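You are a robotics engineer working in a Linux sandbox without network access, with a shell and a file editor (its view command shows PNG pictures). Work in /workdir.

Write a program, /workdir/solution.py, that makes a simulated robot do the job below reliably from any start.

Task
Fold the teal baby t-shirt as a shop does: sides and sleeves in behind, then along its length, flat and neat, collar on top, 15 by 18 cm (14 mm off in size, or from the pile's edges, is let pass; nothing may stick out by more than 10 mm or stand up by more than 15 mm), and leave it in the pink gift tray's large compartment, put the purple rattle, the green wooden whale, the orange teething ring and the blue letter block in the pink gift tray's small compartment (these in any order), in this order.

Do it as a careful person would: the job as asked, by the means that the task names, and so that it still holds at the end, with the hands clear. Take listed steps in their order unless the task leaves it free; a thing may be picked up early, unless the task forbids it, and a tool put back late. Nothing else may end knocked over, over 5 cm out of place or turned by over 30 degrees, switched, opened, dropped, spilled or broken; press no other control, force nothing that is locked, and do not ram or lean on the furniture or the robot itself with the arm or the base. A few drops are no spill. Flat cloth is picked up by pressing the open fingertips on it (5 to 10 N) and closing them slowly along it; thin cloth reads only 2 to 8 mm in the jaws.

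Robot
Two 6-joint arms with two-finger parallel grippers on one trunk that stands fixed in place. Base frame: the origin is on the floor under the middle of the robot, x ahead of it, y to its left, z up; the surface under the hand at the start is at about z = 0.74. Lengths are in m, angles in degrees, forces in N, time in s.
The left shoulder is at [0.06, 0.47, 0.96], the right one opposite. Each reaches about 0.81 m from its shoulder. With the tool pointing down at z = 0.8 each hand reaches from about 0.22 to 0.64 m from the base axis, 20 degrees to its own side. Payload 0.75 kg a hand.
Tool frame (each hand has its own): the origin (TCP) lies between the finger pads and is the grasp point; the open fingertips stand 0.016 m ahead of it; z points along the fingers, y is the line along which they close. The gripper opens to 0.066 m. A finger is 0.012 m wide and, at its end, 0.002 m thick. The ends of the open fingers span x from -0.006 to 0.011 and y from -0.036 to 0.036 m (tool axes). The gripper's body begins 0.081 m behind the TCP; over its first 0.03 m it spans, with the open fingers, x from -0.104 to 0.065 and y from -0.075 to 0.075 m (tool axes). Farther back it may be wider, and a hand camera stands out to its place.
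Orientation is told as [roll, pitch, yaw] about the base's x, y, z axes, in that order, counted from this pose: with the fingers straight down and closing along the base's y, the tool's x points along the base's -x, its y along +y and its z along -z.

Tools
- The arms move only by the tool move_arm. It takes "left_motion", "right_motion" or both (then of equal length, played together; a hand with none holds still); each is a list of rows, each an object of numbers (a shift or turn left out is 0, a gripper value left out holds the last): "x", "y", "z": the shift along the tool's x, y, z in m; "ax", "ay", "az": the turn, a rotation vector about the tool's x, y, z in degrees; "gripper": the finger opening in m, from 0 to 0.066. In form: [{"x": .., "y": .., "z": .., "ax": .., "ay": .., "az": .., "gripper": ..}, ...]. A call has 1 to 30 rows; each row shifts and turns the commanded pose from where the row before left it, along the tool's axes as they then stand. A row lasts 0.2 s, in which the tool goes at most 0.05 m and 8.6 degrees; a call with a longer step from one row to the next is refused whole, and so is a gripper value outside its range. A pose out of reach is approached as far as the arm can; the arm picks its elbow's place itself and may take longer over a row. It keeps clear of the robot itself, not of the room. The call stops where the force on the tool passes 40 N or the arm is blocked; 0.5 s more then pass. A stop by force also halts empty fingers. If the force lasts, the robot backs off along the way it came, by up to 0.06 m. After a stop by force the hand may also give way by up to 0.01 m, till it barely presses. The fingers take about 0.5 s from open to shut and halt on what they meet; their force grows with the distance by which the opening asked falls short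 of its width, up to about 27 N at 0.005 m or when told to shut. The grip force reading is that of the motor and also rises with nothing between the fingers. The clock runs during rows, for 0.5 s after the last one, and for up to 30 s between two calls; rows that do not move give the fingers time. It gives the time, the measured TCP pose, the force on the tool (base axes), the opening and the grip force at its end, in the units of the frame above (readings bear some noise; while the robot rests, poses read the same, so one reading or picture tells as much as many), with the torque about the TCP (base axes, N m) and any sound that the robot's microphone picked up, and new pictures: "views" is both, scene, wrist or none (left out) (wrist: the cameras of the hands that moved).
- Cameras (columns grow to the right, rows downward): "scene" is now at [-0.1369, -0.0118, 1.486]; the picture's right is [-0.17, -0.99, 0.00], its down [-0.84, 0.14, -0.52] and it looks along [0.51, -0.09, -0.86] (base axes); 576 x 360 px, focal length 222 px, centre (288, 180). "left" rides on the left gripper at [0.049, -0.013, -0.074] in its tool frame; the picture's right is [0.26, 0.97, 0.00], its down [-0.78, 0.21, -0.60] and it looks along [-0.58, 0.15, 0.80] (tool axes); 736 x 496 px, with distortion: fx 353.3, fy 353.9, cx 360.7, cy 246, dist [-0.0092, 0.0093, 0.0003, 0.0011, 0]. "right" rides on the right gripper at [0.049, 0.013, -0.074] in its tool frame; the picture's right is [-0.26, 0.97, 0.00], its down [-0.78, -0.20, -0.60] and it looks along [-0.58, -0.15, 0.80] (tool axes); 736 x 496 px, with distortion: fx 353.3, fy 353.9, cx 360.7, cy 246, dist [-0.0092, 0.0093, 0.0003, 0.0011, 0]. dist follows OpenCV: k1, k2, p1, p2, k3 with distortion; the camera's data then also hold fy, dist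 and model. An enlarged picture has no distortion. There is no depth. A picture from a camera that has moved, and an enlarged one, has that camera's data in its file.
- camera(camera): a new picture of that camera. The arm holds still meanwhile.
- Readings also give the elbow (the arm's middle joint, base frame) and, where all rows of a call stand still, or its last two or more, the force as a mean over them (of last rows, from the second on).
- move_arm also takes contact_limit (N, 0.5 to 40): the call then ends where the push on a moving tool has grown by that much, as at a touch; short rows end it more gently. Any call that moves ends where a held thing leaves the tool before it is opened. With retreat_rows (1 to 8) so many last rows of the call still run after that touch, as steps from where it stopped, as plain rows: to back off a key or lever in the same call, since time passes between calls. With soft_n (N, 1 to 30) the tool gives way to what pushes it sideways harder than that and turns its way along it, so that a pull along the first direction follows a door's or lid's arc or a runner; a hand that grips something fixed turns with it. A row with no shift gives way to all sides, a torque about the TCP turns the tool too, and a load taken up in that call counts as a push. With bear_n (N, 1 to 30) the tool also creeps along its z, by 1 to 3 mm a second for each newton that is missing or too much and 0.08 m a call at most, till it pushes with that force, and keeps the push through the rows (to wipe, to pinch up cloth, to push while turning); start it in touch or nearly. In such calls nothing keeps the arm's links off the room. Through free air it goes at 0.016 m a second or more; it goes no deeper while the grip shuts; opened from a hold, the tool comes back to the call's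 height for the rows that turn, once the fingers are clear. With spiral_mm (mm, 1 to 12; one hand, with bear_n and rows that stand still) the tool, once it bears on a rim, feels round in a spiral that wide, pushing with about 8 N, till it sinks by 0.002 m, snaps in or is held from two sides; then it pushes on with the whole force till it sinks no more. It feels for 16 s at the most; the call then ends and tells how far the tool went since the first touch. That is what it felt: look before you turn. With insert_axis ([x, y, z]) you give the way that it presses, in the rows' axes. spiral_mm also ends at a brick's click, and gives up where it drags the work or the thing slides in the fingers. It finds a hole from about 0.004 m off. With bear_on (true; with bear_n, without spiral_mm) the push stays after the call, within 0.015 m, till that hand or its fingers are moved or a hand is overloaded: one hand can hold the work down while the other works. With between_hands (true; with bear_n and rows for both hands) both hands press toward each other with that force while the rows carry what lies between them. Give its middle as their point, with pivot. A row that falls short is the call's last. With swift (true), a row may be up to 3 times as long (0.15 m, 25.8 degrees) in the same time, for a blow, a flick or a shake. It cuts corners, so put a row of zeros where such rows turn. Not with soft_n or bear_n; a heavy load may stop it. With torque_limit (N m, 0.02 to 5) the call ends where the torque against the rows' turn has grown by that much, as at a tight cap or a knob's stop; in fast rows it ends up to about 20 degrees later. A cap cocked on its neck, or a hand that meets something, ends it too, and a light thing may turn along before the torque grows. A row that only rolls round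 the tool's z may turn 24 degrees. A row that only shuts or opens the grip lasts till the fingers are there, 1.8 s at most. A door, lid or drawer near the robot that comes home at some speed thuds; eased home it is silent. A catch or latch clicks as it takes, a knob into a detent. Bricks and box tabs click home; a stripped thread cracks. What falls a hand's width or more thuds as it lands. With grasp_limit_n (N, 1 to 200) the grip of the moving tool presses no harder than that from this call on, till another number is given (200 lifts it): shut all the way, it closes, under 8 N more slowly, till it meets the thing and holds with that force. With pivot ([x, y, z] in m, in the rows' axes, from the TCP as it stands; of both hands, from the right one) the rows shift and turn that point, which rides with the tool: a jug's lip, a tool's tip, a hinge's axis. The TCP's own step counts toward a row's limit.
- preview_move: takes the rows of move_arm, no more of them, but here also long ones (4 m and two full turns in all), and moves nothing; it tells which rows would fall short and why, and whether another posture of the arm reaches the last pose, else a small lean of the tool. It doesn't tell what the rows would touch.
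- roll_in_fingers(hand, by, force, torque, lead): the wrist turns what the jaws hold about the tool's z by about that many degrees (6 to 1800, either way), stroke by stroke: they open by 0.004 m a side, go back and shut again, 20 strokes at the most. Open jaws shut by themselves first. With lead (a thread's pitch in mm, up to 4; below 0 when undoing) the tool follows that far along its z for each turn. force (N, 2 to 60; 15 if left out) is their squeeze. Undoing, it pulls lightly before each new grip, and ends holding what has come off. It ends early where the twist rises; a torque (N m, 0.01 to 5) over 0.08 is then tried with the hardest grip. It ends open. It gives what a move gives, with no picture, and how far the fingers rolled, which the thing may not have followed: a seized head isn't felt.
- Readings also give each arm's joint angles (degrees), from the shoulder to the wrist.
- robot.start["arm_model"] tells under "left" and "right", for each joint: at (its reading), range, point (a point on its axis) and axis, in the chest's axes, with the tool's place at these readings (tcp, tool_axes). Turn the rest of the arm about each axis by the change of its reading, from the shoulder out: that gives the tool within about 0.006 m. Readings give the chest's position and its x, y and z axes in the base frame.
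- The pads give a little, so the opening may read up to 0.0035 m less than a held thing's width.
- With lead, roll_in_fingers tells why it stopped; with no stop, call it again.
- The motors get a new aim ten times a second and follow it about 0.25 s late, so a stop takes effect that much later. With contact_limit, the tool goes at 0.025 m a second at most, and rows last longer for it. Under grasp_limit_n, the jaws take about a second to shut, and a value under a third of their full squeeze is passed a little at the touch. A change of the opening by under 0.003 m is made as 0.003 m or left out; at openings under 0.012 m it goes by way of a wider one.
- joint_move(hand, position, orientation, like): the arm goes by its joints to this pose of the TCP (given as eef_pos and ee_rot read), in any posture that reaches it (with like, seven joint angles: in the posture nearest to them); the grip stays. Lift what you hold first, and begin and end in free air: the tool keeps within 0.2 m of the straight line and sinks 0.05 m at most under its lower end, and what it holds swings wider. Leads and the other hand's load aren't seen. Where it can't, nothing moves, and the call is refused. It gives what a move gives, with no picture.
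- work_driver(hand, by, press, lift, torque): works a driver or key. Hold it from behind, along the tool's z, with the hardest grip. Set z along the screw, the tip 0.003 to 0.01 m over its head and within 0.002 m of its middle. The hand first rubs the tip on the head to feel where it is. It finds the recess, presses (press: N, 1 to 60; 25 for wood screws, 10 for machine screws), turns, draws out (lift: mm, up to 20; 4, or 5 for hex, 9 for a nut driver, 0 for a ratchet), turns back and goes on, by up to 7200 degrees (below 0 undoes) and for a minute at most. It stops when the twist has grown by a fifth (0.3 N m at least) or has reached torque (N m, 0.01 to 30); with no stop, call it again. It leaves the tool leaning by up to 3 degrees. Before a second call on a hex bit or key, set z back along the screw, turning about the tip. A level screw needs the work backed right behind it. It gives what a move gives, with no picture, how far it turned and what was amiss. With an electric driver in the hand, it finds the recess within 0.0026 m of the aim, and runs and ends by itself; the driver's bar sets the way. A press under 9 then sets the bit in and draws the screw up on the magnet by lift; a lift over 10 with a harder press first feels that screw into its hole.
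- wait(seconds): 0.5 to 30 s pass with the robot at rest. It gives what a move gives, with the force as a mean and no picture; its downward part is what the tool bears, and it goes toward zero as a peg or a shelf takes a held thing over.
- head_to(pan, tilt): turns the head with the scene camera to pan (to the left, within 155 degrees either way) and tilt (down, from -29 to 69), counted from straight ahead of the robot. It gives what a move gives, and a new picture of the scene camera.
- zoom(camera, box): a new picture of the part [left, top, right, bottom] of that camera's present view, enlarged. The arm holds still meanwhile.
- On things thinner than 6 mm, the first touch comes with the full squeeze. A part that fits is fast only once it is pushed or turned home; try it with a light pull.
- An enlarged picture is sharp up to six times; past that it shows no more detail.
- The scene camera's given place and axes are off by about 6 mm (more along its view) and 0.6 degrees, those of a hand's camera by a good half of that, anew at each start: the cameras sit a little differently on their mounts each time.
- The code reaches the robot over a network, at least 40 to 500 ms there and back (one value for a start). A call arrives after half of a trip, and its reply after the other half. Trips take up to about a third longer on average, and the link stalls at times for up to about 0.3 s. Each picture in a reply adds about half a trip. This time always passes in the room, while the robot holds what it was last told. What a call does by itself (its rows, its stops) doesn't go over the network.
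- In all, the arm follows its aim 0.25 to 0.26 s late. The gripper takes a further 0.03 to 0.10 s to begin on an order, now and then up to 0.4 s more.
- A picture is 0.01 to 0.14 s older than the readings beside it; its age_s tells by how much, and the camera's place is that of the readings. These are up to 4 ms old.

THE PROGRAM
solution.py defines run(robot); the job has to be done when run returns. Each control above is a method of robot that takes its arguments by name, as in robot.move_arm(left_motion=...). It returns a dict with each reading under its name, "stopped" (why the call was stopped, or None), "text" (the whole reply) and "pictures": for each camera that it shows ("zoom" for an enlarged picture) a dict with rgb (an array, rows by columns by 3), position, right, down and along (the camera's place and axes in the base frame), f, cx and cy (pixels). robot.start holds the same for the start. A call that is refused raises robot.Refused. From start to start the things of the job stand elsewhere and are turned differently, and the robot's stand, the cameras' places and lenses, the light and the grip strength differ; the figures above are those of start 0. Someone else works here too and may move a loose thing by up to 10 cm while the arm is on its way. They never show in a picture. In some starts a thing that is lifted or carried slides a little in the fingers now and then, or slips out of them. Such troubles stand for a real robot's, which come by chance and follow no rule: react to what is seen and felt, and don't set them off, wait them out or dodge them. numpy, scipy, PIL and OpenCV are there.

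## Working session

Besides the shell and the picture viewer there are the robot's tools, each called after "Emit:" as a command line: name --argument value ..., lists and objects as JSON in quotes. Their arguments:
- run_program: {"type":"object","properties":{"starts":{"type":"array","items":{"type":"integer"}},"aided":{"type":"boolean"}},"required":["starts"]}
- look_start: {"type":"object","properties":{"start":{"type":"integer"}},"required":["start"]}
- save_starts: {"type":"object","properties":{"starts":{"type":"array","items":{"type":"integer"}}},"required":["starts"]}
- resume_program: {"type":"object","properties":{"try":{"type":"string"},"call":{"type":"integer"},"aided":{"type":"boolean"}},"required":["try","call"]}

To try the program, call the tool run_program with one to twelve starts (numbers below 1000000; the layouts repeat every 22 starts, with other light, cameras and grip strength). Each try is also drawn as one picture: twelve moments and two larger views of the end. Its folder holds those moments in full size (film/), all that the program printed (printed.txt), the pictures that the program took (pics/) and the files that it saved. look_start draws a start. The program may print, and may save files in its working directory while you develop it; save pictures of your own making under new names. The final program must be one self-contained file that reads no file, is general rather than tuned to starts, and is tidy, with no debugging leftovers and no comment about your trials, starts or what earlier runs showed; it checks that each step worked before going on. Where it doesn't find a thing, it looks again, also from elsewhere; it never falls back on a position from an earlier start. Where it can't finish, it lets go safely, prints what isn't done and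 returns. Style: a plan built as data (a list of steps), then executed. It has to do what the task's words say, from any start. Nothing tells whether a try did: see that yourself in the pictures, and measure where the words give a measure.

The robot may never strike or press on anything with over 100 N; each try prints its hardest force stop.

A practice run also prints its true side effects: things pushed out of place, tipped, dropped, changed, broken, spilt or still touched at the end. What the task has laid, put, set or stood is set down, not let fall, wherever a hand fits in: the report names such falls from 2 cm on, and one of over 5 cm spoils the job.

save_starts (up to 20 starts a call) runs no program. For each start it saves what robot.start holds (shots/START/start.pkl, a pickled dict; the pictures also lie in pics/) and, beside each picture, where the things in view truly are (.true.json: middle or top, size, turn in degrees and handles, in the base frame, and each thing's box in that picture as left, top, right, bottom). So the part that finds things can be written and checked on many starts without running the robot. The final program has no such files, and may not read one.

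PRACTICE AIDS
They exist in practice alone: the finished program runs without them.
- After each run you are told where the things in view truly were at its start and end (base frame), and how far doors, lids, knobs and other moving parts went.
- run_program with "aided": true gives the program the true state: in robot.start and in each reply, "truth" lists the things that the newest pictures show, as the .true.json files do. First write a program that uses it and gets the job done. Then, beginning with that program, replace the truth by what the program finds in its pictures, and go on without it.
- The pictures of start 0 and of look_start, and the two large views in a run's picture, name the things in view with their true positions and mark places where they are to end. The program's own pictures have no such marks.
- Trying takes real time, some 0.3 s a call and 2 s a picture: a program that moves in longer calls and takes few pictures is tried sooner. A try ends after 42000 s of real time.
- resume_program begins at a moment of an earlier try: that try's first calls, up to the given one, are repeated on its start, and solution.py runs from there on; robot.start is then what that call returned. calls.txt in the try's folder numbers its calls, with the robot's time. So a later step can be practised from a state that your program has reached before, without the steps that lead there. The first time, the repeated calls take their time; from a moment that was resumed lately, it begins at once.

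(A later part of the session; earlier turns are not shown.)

```bash
cd /workdir && wc -l dev/*.py && cat dev/job.py
```

```text
    11 dev/an1.py
    28 dev/an10.py
    15 dev/an11.py
    54 dev/an2.py
    18 dev/an3.py
    38 dev/an4.py
    30 dev/an5.py
    31 dev/an6.py
     8 dev/an7.py
    15 dev/an8.py
    26 dev/an9.py
   110 dev/base.py
   195 dev/cloth.py
   193 dev/cloth_025.py
   120 dev/cloth_old.py
   515 dev/core.py
   527 dev/core_old.py
    22 dev/e1.py
    91 dev/e10.py
   110 dev/e11.py
   113 dev/e12.py
   123 dev/e13.py
    19 dev/e14.py
    19 dev/e2.py
    67 dev/e3.py
    37 dev/e4.py
    47 dev/e5.py
    43 dev/e6.py
    25 dev/e7.py
    47 dev/e8.py
    31 dev/e9.py
    47 dev/hm.py
   539 dev/job.py
   519 dev/job_025.py
   538 dev/job_031.py
    10 dev/load.py
    16 dev/sheet.py
    13 dev/t1.py
   139 dev/things.py
     2 dev/x0.py
    37 dev/x1.py
    91 dev/x2.py
  4679 total


# ------------------------------------------------------------ the work plan

HEAD_TILT = 52
ATTEMPTS = 4
PACK_LENGTH, PACK_WIDTH, TOLERANCE = 0.18, 0.15, 0.014

# Where the things are brought so that both hands reach them.
FOLD_STATION = {"left": Frame(0.31, -0.071, 22), "right": Frame(0.301, 0.076, -12)}
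PACK_STATION = Frame(0.264, 0.0, -2)
TRAY_FOR_TOYS = Frame(0.33, 0.07, 0)
TRAY_LANE = -0.345


@dataclass
class Job:
    """What is known of the work so far."""
    rig: Rig
    attempt: int = 0                            # at the present step
    folds: dict = field(default_factory=dict)   # side: line of its fold
    toys: dict = field(default_factory=dict)    # toy: frame as last seen
    pack: Frame = None
    tray: Frame = None                          # as last seen
    home: Frame = None                          # where the tray belongs


# Places over the shirt from which the left hand's camera sees its outline: u, v, height, heading, tilt.
SURVEY = [(0.03, 0.19, 0.19, -40, 0), (0.03, 0.0, 0.13, 5, 0), (0.15, 0.09, 0.09, -30, 0),
          (0.21, 0.19, 0.11, -95, 0), (0.17, 0.0, 0.11, -50, 22)]


def survey(job):
    """Look at the flat shirt with all cameras, to learn how the arms and cameras truly stand."""
    rig = job.rig
    rig.turn_head(0, HEAD_TILT)
    park(rig, HANDS, OPEN)
    shirt = find_shirt(rig, {})
    scene_views = [rig.look(shirt.at(0.17, 0), 0.65)]
    hand_views = {hand: [] for hand in HANDS}
    for hand in HANDS:
        for u, v, height, heading, tilt in SURVEY:
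            tip = shirt.at(u, v * SIDE[hand], height)
            tip[0] = max(tip[0], 0.28)
            rig.go({hand: rig.arms[hand].leaned(tip, orient(heading * SIDE[hand], tilt))}, step=0.04, rest=1)
            hand_views[hand].append(rig.look_with(hand))
        park(rig, [hand])
    scene_views.append(rig.look(shirt.at(0.17, 0), 0.65))
    agreement = rig.calibrate(scene_views, hand_views, shirt)
    if min(agreement) < 0.5 or np.mean(agreement) < 0.85:
        raise Failure("the cameras do not agree on where the shirt lies")


# ---- the tray

def find_tray(job):
    for view in search(job.rig, job.tray.at(0.06, 0) if job.tray else vec(0.48, -0.3, TABLE), 0.7):
        tray, share = locate_tray(view)
        job.rig.keep(view, 'tray'); job.rig.note('tray', tray, round(share, 2), job.rig.thing('large compartment'))  #dbg
        if share > 0.5:
            break
    else:
        raise Failure("the tray is not to be seen")
    job.tray = tray
    return tray


def drag_tray(job, goal, within=0.012, beyond=0.0):
    """Take the tray by its right wall and slide it to the goal; with beyond, round by that far beyond it."""
    rig, arm = job.rig, job.rig.arms["right"]

    def pose(at):
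        return {"right": arm.level(at.at(0.04, -0.0935, 0.03), at.angle)}

    for _ in range(3):
        tray = find_tray(job)
        if tray.near(goal, within, 4):
            return
        lower(rig, pose(tray), [0.055, 0.032], 0.03)
        rig.go(pose(tray), step=0.01)
        rig.jaws(["right"], [0.015, 0.0, 0.0], grasp_limit_n=15)
        if 0.001 < rig.opening("right") < 0.008:
            way = [Frame(*goal.at(beyond, v)[:2], goal.angle) for v in (goal.local(tray.origin)[1], 0)] if beyond else []
            rig.go(*[pose(a.toward(b, k)) for a, b in zip([tray, *way], [*way, goal]) for k in (1 / 3, 2 / 3, 1)],
                   step=0.016, spin=3)
            rig.settle(["right"], 0.003, (1, 1, 0), 1)
            job.tray = goal
        rig.jaws(["right"], [0.024, 0.024], grasp_limit_n=200)
        withdraw(rig, ["right"])
    if not find_tray(job).near(goal, 2 * within, 8):
        raise Failure("the tray does not get to its place")


def make_room(job):
    """Move the tray and the toys out of the space that the folding needs."""
    tray = find_tray(job)
    job.home = job.home or tray
    if tray.carry(TRAY_OUTLINE)[:, 1].max() > TRAY_LANE + 0.105:
        drag_tray(job, Frame(np.clip(tray.origin[0], 0.36, 0.5), TRAY_LANE, 0))
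    pack = PACK_STATION.carry(rectangle(0, PACK_LENGTH, 0.11))
    clear_toys(job, [pack, *[station.carry(SHIRT) for station in FOLD_STATION.values()]], 0.012)


def bring_tray_for_toys(job):
    clear_toys(job, [TRAY_FOR_TOYS.carry(TRAY_OUTLINE)], 0.025)
    drag_tray(job, TRAY_FOR_TOYS)
#dbg{
    rig, tray = job.rig, job.tray
    for u, v in ((0.02, 0.0), (-0.005, 0.015), (-0.03, -0.01)):
        rig.go({'left': rig.arms['left'].leaned(tray.at(u, v, 0.2), orient(tray.angle, -20))}, step=0.04, rest=1, opening=OPEN); rig.snap_hand('top', 'left')
    rig.snap('side', tray.at(0, 0), 0.35); rig.shirt_truth(tray)
    park(rig, ['left'])
    with open('frames.pkl', 'ab') as f: pickle.dump(('top', *tray.origin[:2], tray.angle), f)
#dbg}


def return_tray(job):
    drag_tray(job, job.home, 0.015)


# ---- the shirt

FOLD_AT = vec(0.03, 0.24)           # where along the shirt a side fold is measured: by the hem, by the sleeve
HALF_WIDTH = vec(0.066, 0.073)      # to aim at there; the folds give a little when the pack is lifted, most at the hem
BEND = vec(0.014, 0.021)            # cloth that the fold's bend takes up there

# The way of the hem to the shoulders: u, height, share of the skew. Its top sets where the fold falls.
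HEM_WAY = [(0.15, 0.163, 0), (0.21, 0.157, 0), (0.275, 0.12, -0.4), (0.322, 0.067, -0.8), (0.344, 0.026, -1)]


def bring_shirt(job, goal, spots):
    for within in (0.012, 0.018, 0.025):
        shirt = find_shirt(job.rig, job.folds)
        if shirt.near(goal, within, 4):
            return shirt
        slide(job.rig, shirt, goal, spots)
    raise Failure("the shirt does not slide to its place")


def fold_side(job, hand):
    """Fold a side with its sleeve onto the back: this hand takes the cuff, the other one the seam by the hem."""
    rig, side, other = job.rig, SIDE[hand], OTHER[hand]
    if job.folds:
        beside_flap = 2 * np.polyval(job.folds[-side], 0.07) - 0.139
        shirt = bring_shirt(job, FOLD_STATION[hand], {other: (0.07, -side * beside_flap, 0.004, 90 * side),
                                                      hand: (0.25, 0.1 * side, 0.004, -45 * side)})
        shirt, line = measure_fold(rig, shirt, job.folds, -side)
        job.folds[-side] = job.folds[-side] if line is None else line
        wanted = HALF_WIDTH + np.clip(HALF_WIDTH - np.polyval(job.folds[-side], FOLD_AT), -0.003, 0.003)
    else:
        shirt = bring_shirt(job, FOLD_STATION[hand], {h: (0.19, 0.09 * SIDE[h], 0.004, -45 * SIDE[h]) for h in HANDS})
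        wanted = HALF_WIDTH
    depth = 0.016 + 0.003 * job.attempt
    grasps, creases = {}, {}
    for h, (u, v), skew in ((other, (0.018, 0.1356), 0), (hand, (0.229, 0.197), 32)):
        out = unit(shirt.angle + side * (90 + skew))
        point = shirt.at(u, side * v, 0.002) - out * depth
        axes = rolled(orient(shirt.angle + side * skew), out, 8)
        grasps[h] = point, out, rig.arms[h].leaned(point + 0.01 * out, axes, shirt.angle)[1]
        creases[h] = shirt.local(point)

    def ends(high, short=(0, 0)):
        (hem_u, hem_v), (cuff_u, cuff_v) = creases[other], creases[hand]
        across, high = 2 * wanted + BEND + short, high + (0.006 if job.folds else 0)
        seam = shirt.at(hem_u, side * across[0] - hem_v, 0.018 + high)
        cuff = shirt.at(cuff_u, side * across[1] - cuff_v, 0.013 + high)
        return {other: (seam, rolled(rig.arms[other].level(seam, shirt.angle)[1], side * shirt.v, -25)),
                hand: rig.arms[hand].level(cuff, shirt.angle - 32 * side, 42)}

    pinch(rig, grasps, depth + 0.007, 6)
    carry_over(rig, ends(0.016, (0.012, 0.018)), {other: 0.93, hand: 0.83 if job.folds else 0.78})
    shirt, line = measure_fold(rig, shirt, job.folds, side)
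    rig.note('wanted', wanted, 'miss', [np.round([m @ shirt.u * 1000, m @ shirt.v * side * 1000]) for m in [pose[0] - rig.where(h)[0] for h, pose in ends(0).items()]])  #dbg
    rig.go(ends(0.016), step=0.008)
    rig.settle(HANDS, 0.003, (1, 1, 0), 1)
    rig.go(ends(0), step=0.008)
    rig.jaws(HANDS, [0.012, 0.016, 0.016])
    withdraw(rig, HANDS)
    shirt, line = measure_fold(rig, shirt, job.folds, side)
    rig.shirt_truth(shirt)  #dbg
    if line is None or np.polyval(line, FOLD_AT).max() > 0.1:
        raise Failure("the side has not stayed folded")
    job.folds[side] = line


def find_pack(job):
    view = job.rig.look(job.pack.at(0.09, 0), 0.45)
    job.pack, length, width = measure_pack(view, job.pack, TABLE + 0.008)
    job.rig.keep(view, 'pack'); job.rig.note('pack', job.pack, 'len %.3f wid %.3f' % (length, width)); job.rig.shirt_truth(job.pack)  #dbg
    return length, width


def facing(rig, frame, u, v, height, skew=0.0, roll=0.0):
    """Poses of both hands side by side at u, closing along u. With a skew they close toward the near corners."""
    poses = {}
    for hand in HANDS:
        heading = frame.angle - (90 + skew) * SIDE[hand]
        axes = rolled(orient(heading, 30), unit(heading - 90 * SIDE[hand]), roll)
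        poses[hand] = rig.arms[hand].leaned(frame.at(u, v + 0.045 * SIDE[hand], height), axes, frame.angle)
    return poses


def pinch_near_end(job, frame, v, depth, height, stances):
    """Pinch up the near end of the cloth with both hands, in the first (skew, roll) that keeps them off the robot."""
    rig, depth = job.rig, depth + 0.003 * job.attempt
    for skew, roll in stances:
        if all(rig.arms[hand].has_room(pose, 0.003 * job.attempt)
               for hand, pose in facing(rig, frame, depth / 2 - 0.005, v, height, skew, roll).items()):
            break
    pinch(rig, {hand: (tip, -unit(frame.angle - skew * SIDE[hand]), axes)
                for hand, (tip, axes) in facing(rig, frame, depth, v, height, skew, roll).items()}, depth + 0.008, 7)
    rig.note('skew', skew, roll)  #dbg
    return skew


def fold_length(job):
    """Take the hem at both sides and lay it on the shoulders."""
    rig, shirt = job.rig, find_shirt(job.rig, job.folds)
    hem, shoulders = np.polyval(job.folds[1] - job.folds[-1], [0.01, 0.33]) / 2
    skew = pinch_near_end(job, shirt, hem, 0.022, 0.005, [(0, 8), (8, 8), (16, 8), (24, 8)])
    rig.go(facing(rig, shirt, 0.025, hem, 0.09, skew), step=0.012)
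    view = rig.look(shirt.at(0.17, 0), 0.6)
    points = view.points(cloth_edge(view, count=400), CLOTH)
    shirt, share = fit_outline(points[shirt.local(points)[:, 0] > 0.13], folded_outline(job.folds), shirt, 0.006)
    rig.keep(view, 'lifted'); rig.note('lifted', shirt, share)  #dbg
    rig.go(*[facing(rig, shirt, u, shoulders - 0.003, height, skew * share) for u, height, share in HEM_WAY], step=0.014)
    check_hold(rig, HANDS)
    rig.settle(HANDS, 0.003, (1, 1, 0), 1)
    rig.snap('laid', shirt.at(0.27, 0), 0.4); rig.shirt_truth(shirt)  #dbg
    rig.jaws(HANDS, [0.014, 0.03, 0.03])
    rig.go({hand: rig.arms[hand].leaned(tip + vec(0, 0.015 * SIDE[hand], 0.07), axes)
            for hand in HANDS for tip, axes in [rig.arms[hand].aim]}, step=0.02)
    park(rig, HANDS)
    job.pack = Frame(*shirt.at(0.175, 0)[:2], shirt.angle)
    length, width = find_pack(job)
    if length > PACK_LENGTH + 0.045:
        raise Failure("the hem has not stayed on the shoulders")


def bring_pack(job):
    for _ in range(3):
        find_pack(job)
        if job.pack.near(PACK_STATION, 0.012, 6):
            return
        slide(job.rig, job.pack, PACK_STATION, {"left": (0.08, 0.012, 0.012, -45)})
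        job.pack = PACK_STATION
    raise Failure("the folded shirt does not slide to its place")


# The way of the pack's folded end over the rim and down into the tray: u, height, skew.
OVER_RIM = [(-0.13, 0.115, 0), (-0.06, 0.115, -4), (-0.015, 0.1, -8), (0.022, 0.074, -12)]
DOWN_IN = [(0.048, 0.048, -15), (0.066, 0.031, -15)]


def lay_in(job):
    """Roll the pack over the tray's near wall by its folded end, so that it lies in the tray with the collar on top."""
    rig = job.rig
    length, _ = find_pack(job)
    drag_tray(job, Frame(*job.pack.at(length + 0.112, 0)[:2], job.pack.angle), 0.008, 0.025)
    find_pack(job)
    pack, tray = job.pack, job.tray
    skew = pinch_near_end(job, pack, 0, 0.024, 0.008, [(0, 5), (0, 2), (0, -1), (8, 0), (16, 0)])
    rig.go(facing(rig, pack, 0.02, 0, 0.05, skew), facing(rig, pack, 0.07, 0, 0.11),
           *[facing(rig, tray, u, 0, height, skew) for u, height, skew in OVER_RIM], step=0.012)
    check_hold(rig, HANDS)
    view = rig.look(tray.at(0.02, 0), 0.6)
    seen, share = locate_tray(view)
    rig.keep(view, 'rim'); rig.note('rim', tray, seen, share); rig.shirt_truth(tray)  #dbg
    rig.go(*[facing(rig, tray, u, 0, height, skew) for u, height, skew in DOWN_IN], step=0.012)
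    rig.settle(HANDS, 0.003, (1, 1, 0), 1)
    rig.snap('in', tray.at(0, 0), 0.4); rig.shirt_truth(tray)  #dbg
    u, height, skew = DOWN_IN[-1]
    rig.play({hand: [(*facing(rig, tray, u + 0.15 * opening, 0, height + 0.2 * opening, skew)[hand], opening)
                     for opening in (0.014, 0.024, 0.032, 0.032)] for hand in HANDS})
    rig.untrim(HANDS)
    rig.go(facing(rig, tray, u + 0.005, 0, 0.08, skew), facing(rig, tray, u - 0.01, 0, 0.13, skew), step=0.012)
    park(rig, HANDS)
#dbg{
    tray = find_tray(job)
    rig.snap('done', tray.at(0, 0), 0.35); rig.shirt_truth(tray)
#dbg}


# ---- the toys

def footprint(toy, frame):
    return hull(frame.carry(toy.shapes[0])[:, :2])


def find_toy(job, toy):
    """Look for a toy with the scene camera, and with the left hand's where the robot hides the table."""
    rig = job.rig
    last = job.toys[toy].origin if toy in job.toys else vec(0.45, 0.35, TABLE)
    for view in search(rig, last, 0.8):
        frame, _ = locate(view, toy)
        if frame:
            view = rig.look(frame.origin, 0.3)
            closer, share = locate(view, toy)
            rig.keep(view, toy.name.split()[-1]); rig.note(toy.name, closer, round(share, 2), rig.thing(toy.name))  #dbg
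            job.toys[toy] = closer or frame
            return job.toys[toy]
    for y in (0.5, 0.36, 0.22, 0.08):
        rig.go({"left": (vec(0.27, y, TABLE + 0.13), orient(0, -25))}, opening=OPEN, step=0.04, rest=1)
        frame, _ = locate(rig.look_with("left"), toy)
        if frame:
            job.toys[toy] = frame
            return frame
    raise Failure(f"the {toy.name} is not to be seen")


def jaw_opening(toy):
    return min(OPEN, toy.width + 0.024)


def grip_pose(toy, frame, axes, opening, floor=0.0):
    """The pose in which the fingers flank the toy's middle and stay off the ground."""
    middle = toy.shapes[0][:, 2].mean()
    height = max(toy.grip, 0.002 + abs(axes[2, 1]) * opening / 2 + abs(axes[2, 0]) * 0.008)
    return frame.at(0, 0, floor + middle) + axes[:, 2] * (middle - height) / -axes[2, 2], axes


def choose_grip(job, toy, frame):
    """The most upright pose in reach for gripping the toy, with its fingers clear of the things around."""
    arm, opening = job.rig.arms["left"], jaw_opening(toy)
    others = [footprint(other, seen) for other, seen in job.toys.items() if other is not toy]
    others.append(footprint(TRAY, job.tray))
    azimuth, options = bearing(frame.origin - arm.shoulder), []
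    for heading in frame.angle + np.arange(0, 360, toy.period):
        if abs(wrap(heading - azimuth)) > 115:
            continue
        for skew, lean in product((0, -20, 20) if toy.period > 45 else (0,), range(0, 49, 3)):
            if options and lean + abs(skew) > min(cost for cost, _ in options):
                continue
            for toward in {azimuth, 180, heading + skew, heading + skew + 180}:
                axes = turn(np.radians(lean) * unit(toward - 90)) @ orient(heading + skew)
                pose = grip_pose(toy, frame, axes, opening)
                if arm.reaches(pose) and arm.has_room(pose):
                    fingers = [(pose[0] + side * (opening / 2 + 0.004) * axes[:, 1])[:2] for side in (1, -1)]
                    crowding = max(max(inside(fingers, other).max() + 0.012, 0) for other in others)
                    options.append((max(lean, 3 * lean - 66) + abs(skew) + 90 * abs(axes[2, 1]) + 3000 * crowding
                                    + abs(wrap(heading - azimuth)) / 15, pose))
    if not options:
        raise Failure(f"the {toy.name} is out of reach")
    return min(options, key=lambda option: option[0])[1]


def pick(job, toy):
    """Grip a toy and lift it a little. Returns the tool's pitch along the toy."""
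    rig, arm = job.rig, job.rig.arms["left"]
    pose = choose_grip(job, toy, job.toys[toy])
    for _ in range(4):
        tip, axes = pose
        hover = tip + 0.03 * UP - 0.045 * axes[:, 2], axes
        stepped_back = hover[0] + 0.025 * axes[:, 0], axes
        hover = arm.leaned(*(stepped_back if arm.has_room(stepped_back) else hover))
        rig.go({"left": arm.leaned(hover[0] + 0.04 * UP, axes)}, {"left": hover}, opening=OPEN, step=0.04, rest=1)
        view = rig.look_with("left")
        frame, share = locate(view, toy)
        rig.keep(view, 'hover'); rig.note('hover', frame, round(share, 2))  #dbg
        if frame is None:
            raise Failure(f"the {toy.name} is no longer where it was")
        job.toys[toy], pose = frame, choose_grip(job, toy, frame)
        if share > 0.6 and np.linalg.norm(pose[0] - tip) < 0.015:
            break
    tip, axes = pose
    rig.note('grip lean', rig.lean(axes), 'roll %.0f' % np.degrees(axes[2, 1]))  #dbg
    rig.go({"left": (tip - 0.04 * axes[:, 2], axes)}, opening=jaw_opening(toy), step=0.02)
    rig.settle(["left"], 0.002, (1, 1, 0), 1)
    rig.go({"left": pose}, step=0.008)
    rig.settle(["left"], 0.003, tries=1)
    rig.jaws(["left"], [toy.width + 0.006, 0.0, 0.0], grasp_limit_n=20)
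    rig.untrim(["left"])
    rig.go({"left": arm.leaned(tip + 0.03 * UP, axes)}, step=0.015)
    rig.snap_hand('held', 'left')  #dbg
    if abs(rig.opening("left") - toy.width) > 0.01:
        raise Failure(f"the hand has missed the {toy.name}")
    return np.degrees(np.arcsin(-axes[2, 0]))


def set_down(job, toy, frame, pitch, floor=0.0, by_way_of=()):
    """Carry the gripped toy over the points to the frame, and let go of it on the ground."""
    rig, arm = job.rig, job.rig.arms["left"]
    axes = arm.leaned(frame.at(0, 0, floor + toy.grip), orient(frame.angle, pitch))[1]
    tip, axes = grip_pose(toy, frame, axes, toy.width, floor)
    high = tip[2] + 0.066
    way = [(rig.arms["left"].aim[0], rig.arms["left"].aim[1]), *[(point, axes) for point in by_way_of], (tip, axes)]
    rig.go(*[{"left": arm.leaned(vec(*point[:2], high + 0.008), turned)} for point, turned in way], step=0.025)
    rig.settle(["left"], 0.002, (1, 1, 0), 2)
    rig.snap('over', tip, 0.3)  #dbg
    if abs(rig.opening("left") - toy.width) > 0.01:
        raise Failure(f"the {toy.name} has slipped from the hand")
    for height in (0.03, 0.012, 0.0):
        rig.go({"left": (tip + height * UP, axes)}, step=0.01)
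        miss = rig.where("left")[0] - arm.aim[0]
        if miss[2] > 0.014:
            raise Failure(f"the {toy.name} has met something on its way down")
        arm.trim = np.clip(arm.trim - miss * (0.6, 0.6, 0), -0.012, 0.012)
    rig.settle(["left"], 0.002, (0, 0, 1), 1)
    rig.snap_hand('down', 'left')  #dbg
    rig.jaws(["left"], [min(OPEN, rig.opening("left") + 0.012)] * 2, grasp_limit_n=200)
    rig.go({"left": (tip - 0.03 * axes[:, 2], axes)}, {"left": arm.leaned(tip - 0.03 * axes[:, 2] + 0.06 * UP, axes)},
           step=0.015)
    rig.untrim(["left"])
    job.toys[toy] = frame


def free_spot(job, toy):
    """The nearest place left of the work space that is well clear of the other toys."""
    spots = [vec(x, y, TABLE) for x in np.arange(0.33, 0.54, 0.02) for y in np.arange(0.33, 0.52, 0.02)]

    def cost(spot):
        room = min(-inside(spot[:2], footprint(other, seen))[0] for other, seen in job.toys.items() if other is not toy)
        return np.linalg.norm(spot - job.toys[toy].origin) - 20 * min(room, 0.07)

    return Frame(*min(spots, key=cost)[:2], 0)


def clear_toys(job, outlines, margin):
    """Set those toys aside that lie within the margin of any of the outlines."""
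    for toy in TOYS:
        find_toy(job, toy)
    for toy in TOYS:
        if any(inside(footprint(toy, job.toys[toy]), outline[:, :2]).max() > -margin for outline in outlines):
            pitch = pick(job, toy)
            set_down(job, toy, free_spot(job, toy), pitch)
    park(job.rig, ["left"])


def is_stowed(job, toy):
    """Whether the scene camera shows the toy down in the small compartment."""
    view = job.rig.look(job.tray.at(0.166, 0), 0.3)
    job.rig.keep(view, 'stowed'); job.rig.note(job.rig.thing(toy.name))  #dbg
    pixels = blob(view, toy)
    return pixels is not None and inside(job.tray.local(view.points(pixels.mean(0), TABLE + 0.02)), SMALL)[0] > 0


def stow(job, toy):
    """Put a toy in its place in the small compartment."""
    rig, tray = job.rig, find_tray(job)
    if not is_stowed(job, toy):
        find_toy(job, toy)
        pitch = pick(job, toy)
        if not -20 < pitch < 35:
            set_down(job, toy, free_spot(job, toy), pitch)
            pitch = pick(job, toy)
        set_down(job, toy, Frame(*tray.at(*toy.place)[:2], tray.angle), np.clip(pitch, 0, 15), FLOOR,
                 [tray.at(toy.place[0], 0.16)])
        park(rig, ["left"])
        if not is_stowed(job, toy):
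            raise Failure(f"the {toy.name} is not in the small compartment")


# ---- running it

def let_go(rig):
    """Lower what the hands hold until it rests, open them and take them away."""
    low = [hand for hand in HANDS if rig.where(hand)[0][2] < 0.95 or abs(rig.where(hand)[0][1]) < 0.4]
    holding = [hand for hand in low if rig.reply[hand + "_grasp_force"] > 5 and rig.opening(hand) > 0.0002]
    if holding:
        drop = min(rig.where(hand)[0][2] for hand in holding) - TABLE - 0.008
        rig.go(rig.shifted(holding, -max(drop, 0) * UP), step=0.01, contact_limit=12, may_stop=True)
    for hand in low:
        rig.jaws([hand], [min(OPEN, rig.opening(hand) + 0.016)] * 2, grasp_limit_n=200, may_stop=True)
    if low:
        withdraw(rig, low)


def make_plan():
    """The steps in their order: what each is for, the function that does and checks it, and its arguments."""
    return [
        ("survey the flat shirt", survey),
        ("make room for the folding", make_room),
        ("fold the left side and sleeve in", fold_side, "left"),
        ("fold the right side and sleeve in", fold_side, "right"),
        ("fold the shirt along its length", fold_length),
        ("bring the folded shirt near", bring_pack),
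        ("lay the shirt in the large compartment", lay_in),
        ("bring the tray to the toys", bring_tray_for_toys),
        *[(f"put the {toy.name} in the small compartment", stow, toy) for toy in TOYS],
        ("put the tray back", return_tray),
    ]


def carry_out(job, purpose, action, *arguments):
    """Do a step, afresh where it fails. Returns whether it is done."""
    for job.attempt in range(ATTEMPTS):
        job.rig.note('STEP', purpose, job.attempt); save_job(job, purpose)  #dbg
        try:
            action(job, *arguments)
            return True
        except (Failure, job.rig.robot.Refused) as trouble:
            print(f"Trying to {purpose}: {trouble}")
            job.rig.note('FAILED', trouble)  #dbg
            try:
                let_go(job.rig)
            except (Failure, job.rig.robot.Refused) as trouble:
                print(f"Taking the hands away: {trouble}")
    return False


def run(robot):
    job, plan = Job(Rig(robot)), make_plan()
    job, plan = dev_setup(robot)  #dbg
    for number, step in enumerate(plan):
        if not carry_out(job, *step):
            print("Not done:", "; ".join(purpose for purpose, *_ in plan[number:]))
            return
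    print("Done.")
#dbg{
def save_job(job, purpose):
    rig = job.rig
    F = lambda f: f and (*f.origin[:2], f.angle)
    state = dict(purpose=purpose, reply={k: v for k, v in rig.reply.items() if k not in ('pictures', 'truth')}, arms={h: dict(a.__dict__) for h, a in rig.arms.items()}, scene_errors=rig.scene_errors,
                 folds=job.folds, toys={t.name: F(f) for t, f in job.toys.items()}, frames={k: F(getattr(job, k)) for k in ('pack', 'tray', 'home')}, calls=CALLS[0])
    with open('job.pkl', 'ab') as f: pickle.dump(state, f)
    rig.note('CALL', CALLS[0])
CALLS = [0]
class Counting:
    def __init__(self, robot): self.__dict__['robot'] = robot
    def __getattr__(self, name):
        v = getattr(self.robot, name)
        if name in ('start', 'Refused'): return v
        def call(**kw):
            CALLS[0] += 1
            return v(**kw)
        return call
def load_job(robot, folder, calls):
    with open('/workdir/runs/%s/job.pkl' % folder, 'rb') as f:
        while True:
            st = pickle.load(f)
            if st['calls'] == calls: break
    rig = Rig.__new__(Rig); rig.robot = Counting(robot); rig.reply = st['reply']; rig.scene_errors = st['scene_errors']; CALLS[0] = calls
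    rig.arms = {}
    for h, d in st['arms'].items(): rig.arms[h] = Arm.__new__(Arm); rig.arms[h].__dict__.update(d)
    rig.t0 = time.time(); rig.count = 0; rig.truth = None
    rig.turn_head(0, HEAD_TILT)
    job = Job(rig, 0, st['folds'], {t: Frame(*st['toys'][t.name]) for t in TOYS if t.name in st['toys']}, *[f and Frame(*f) for f in st['frames'].values()])
    return job, st['purpose']
#dbg}
```

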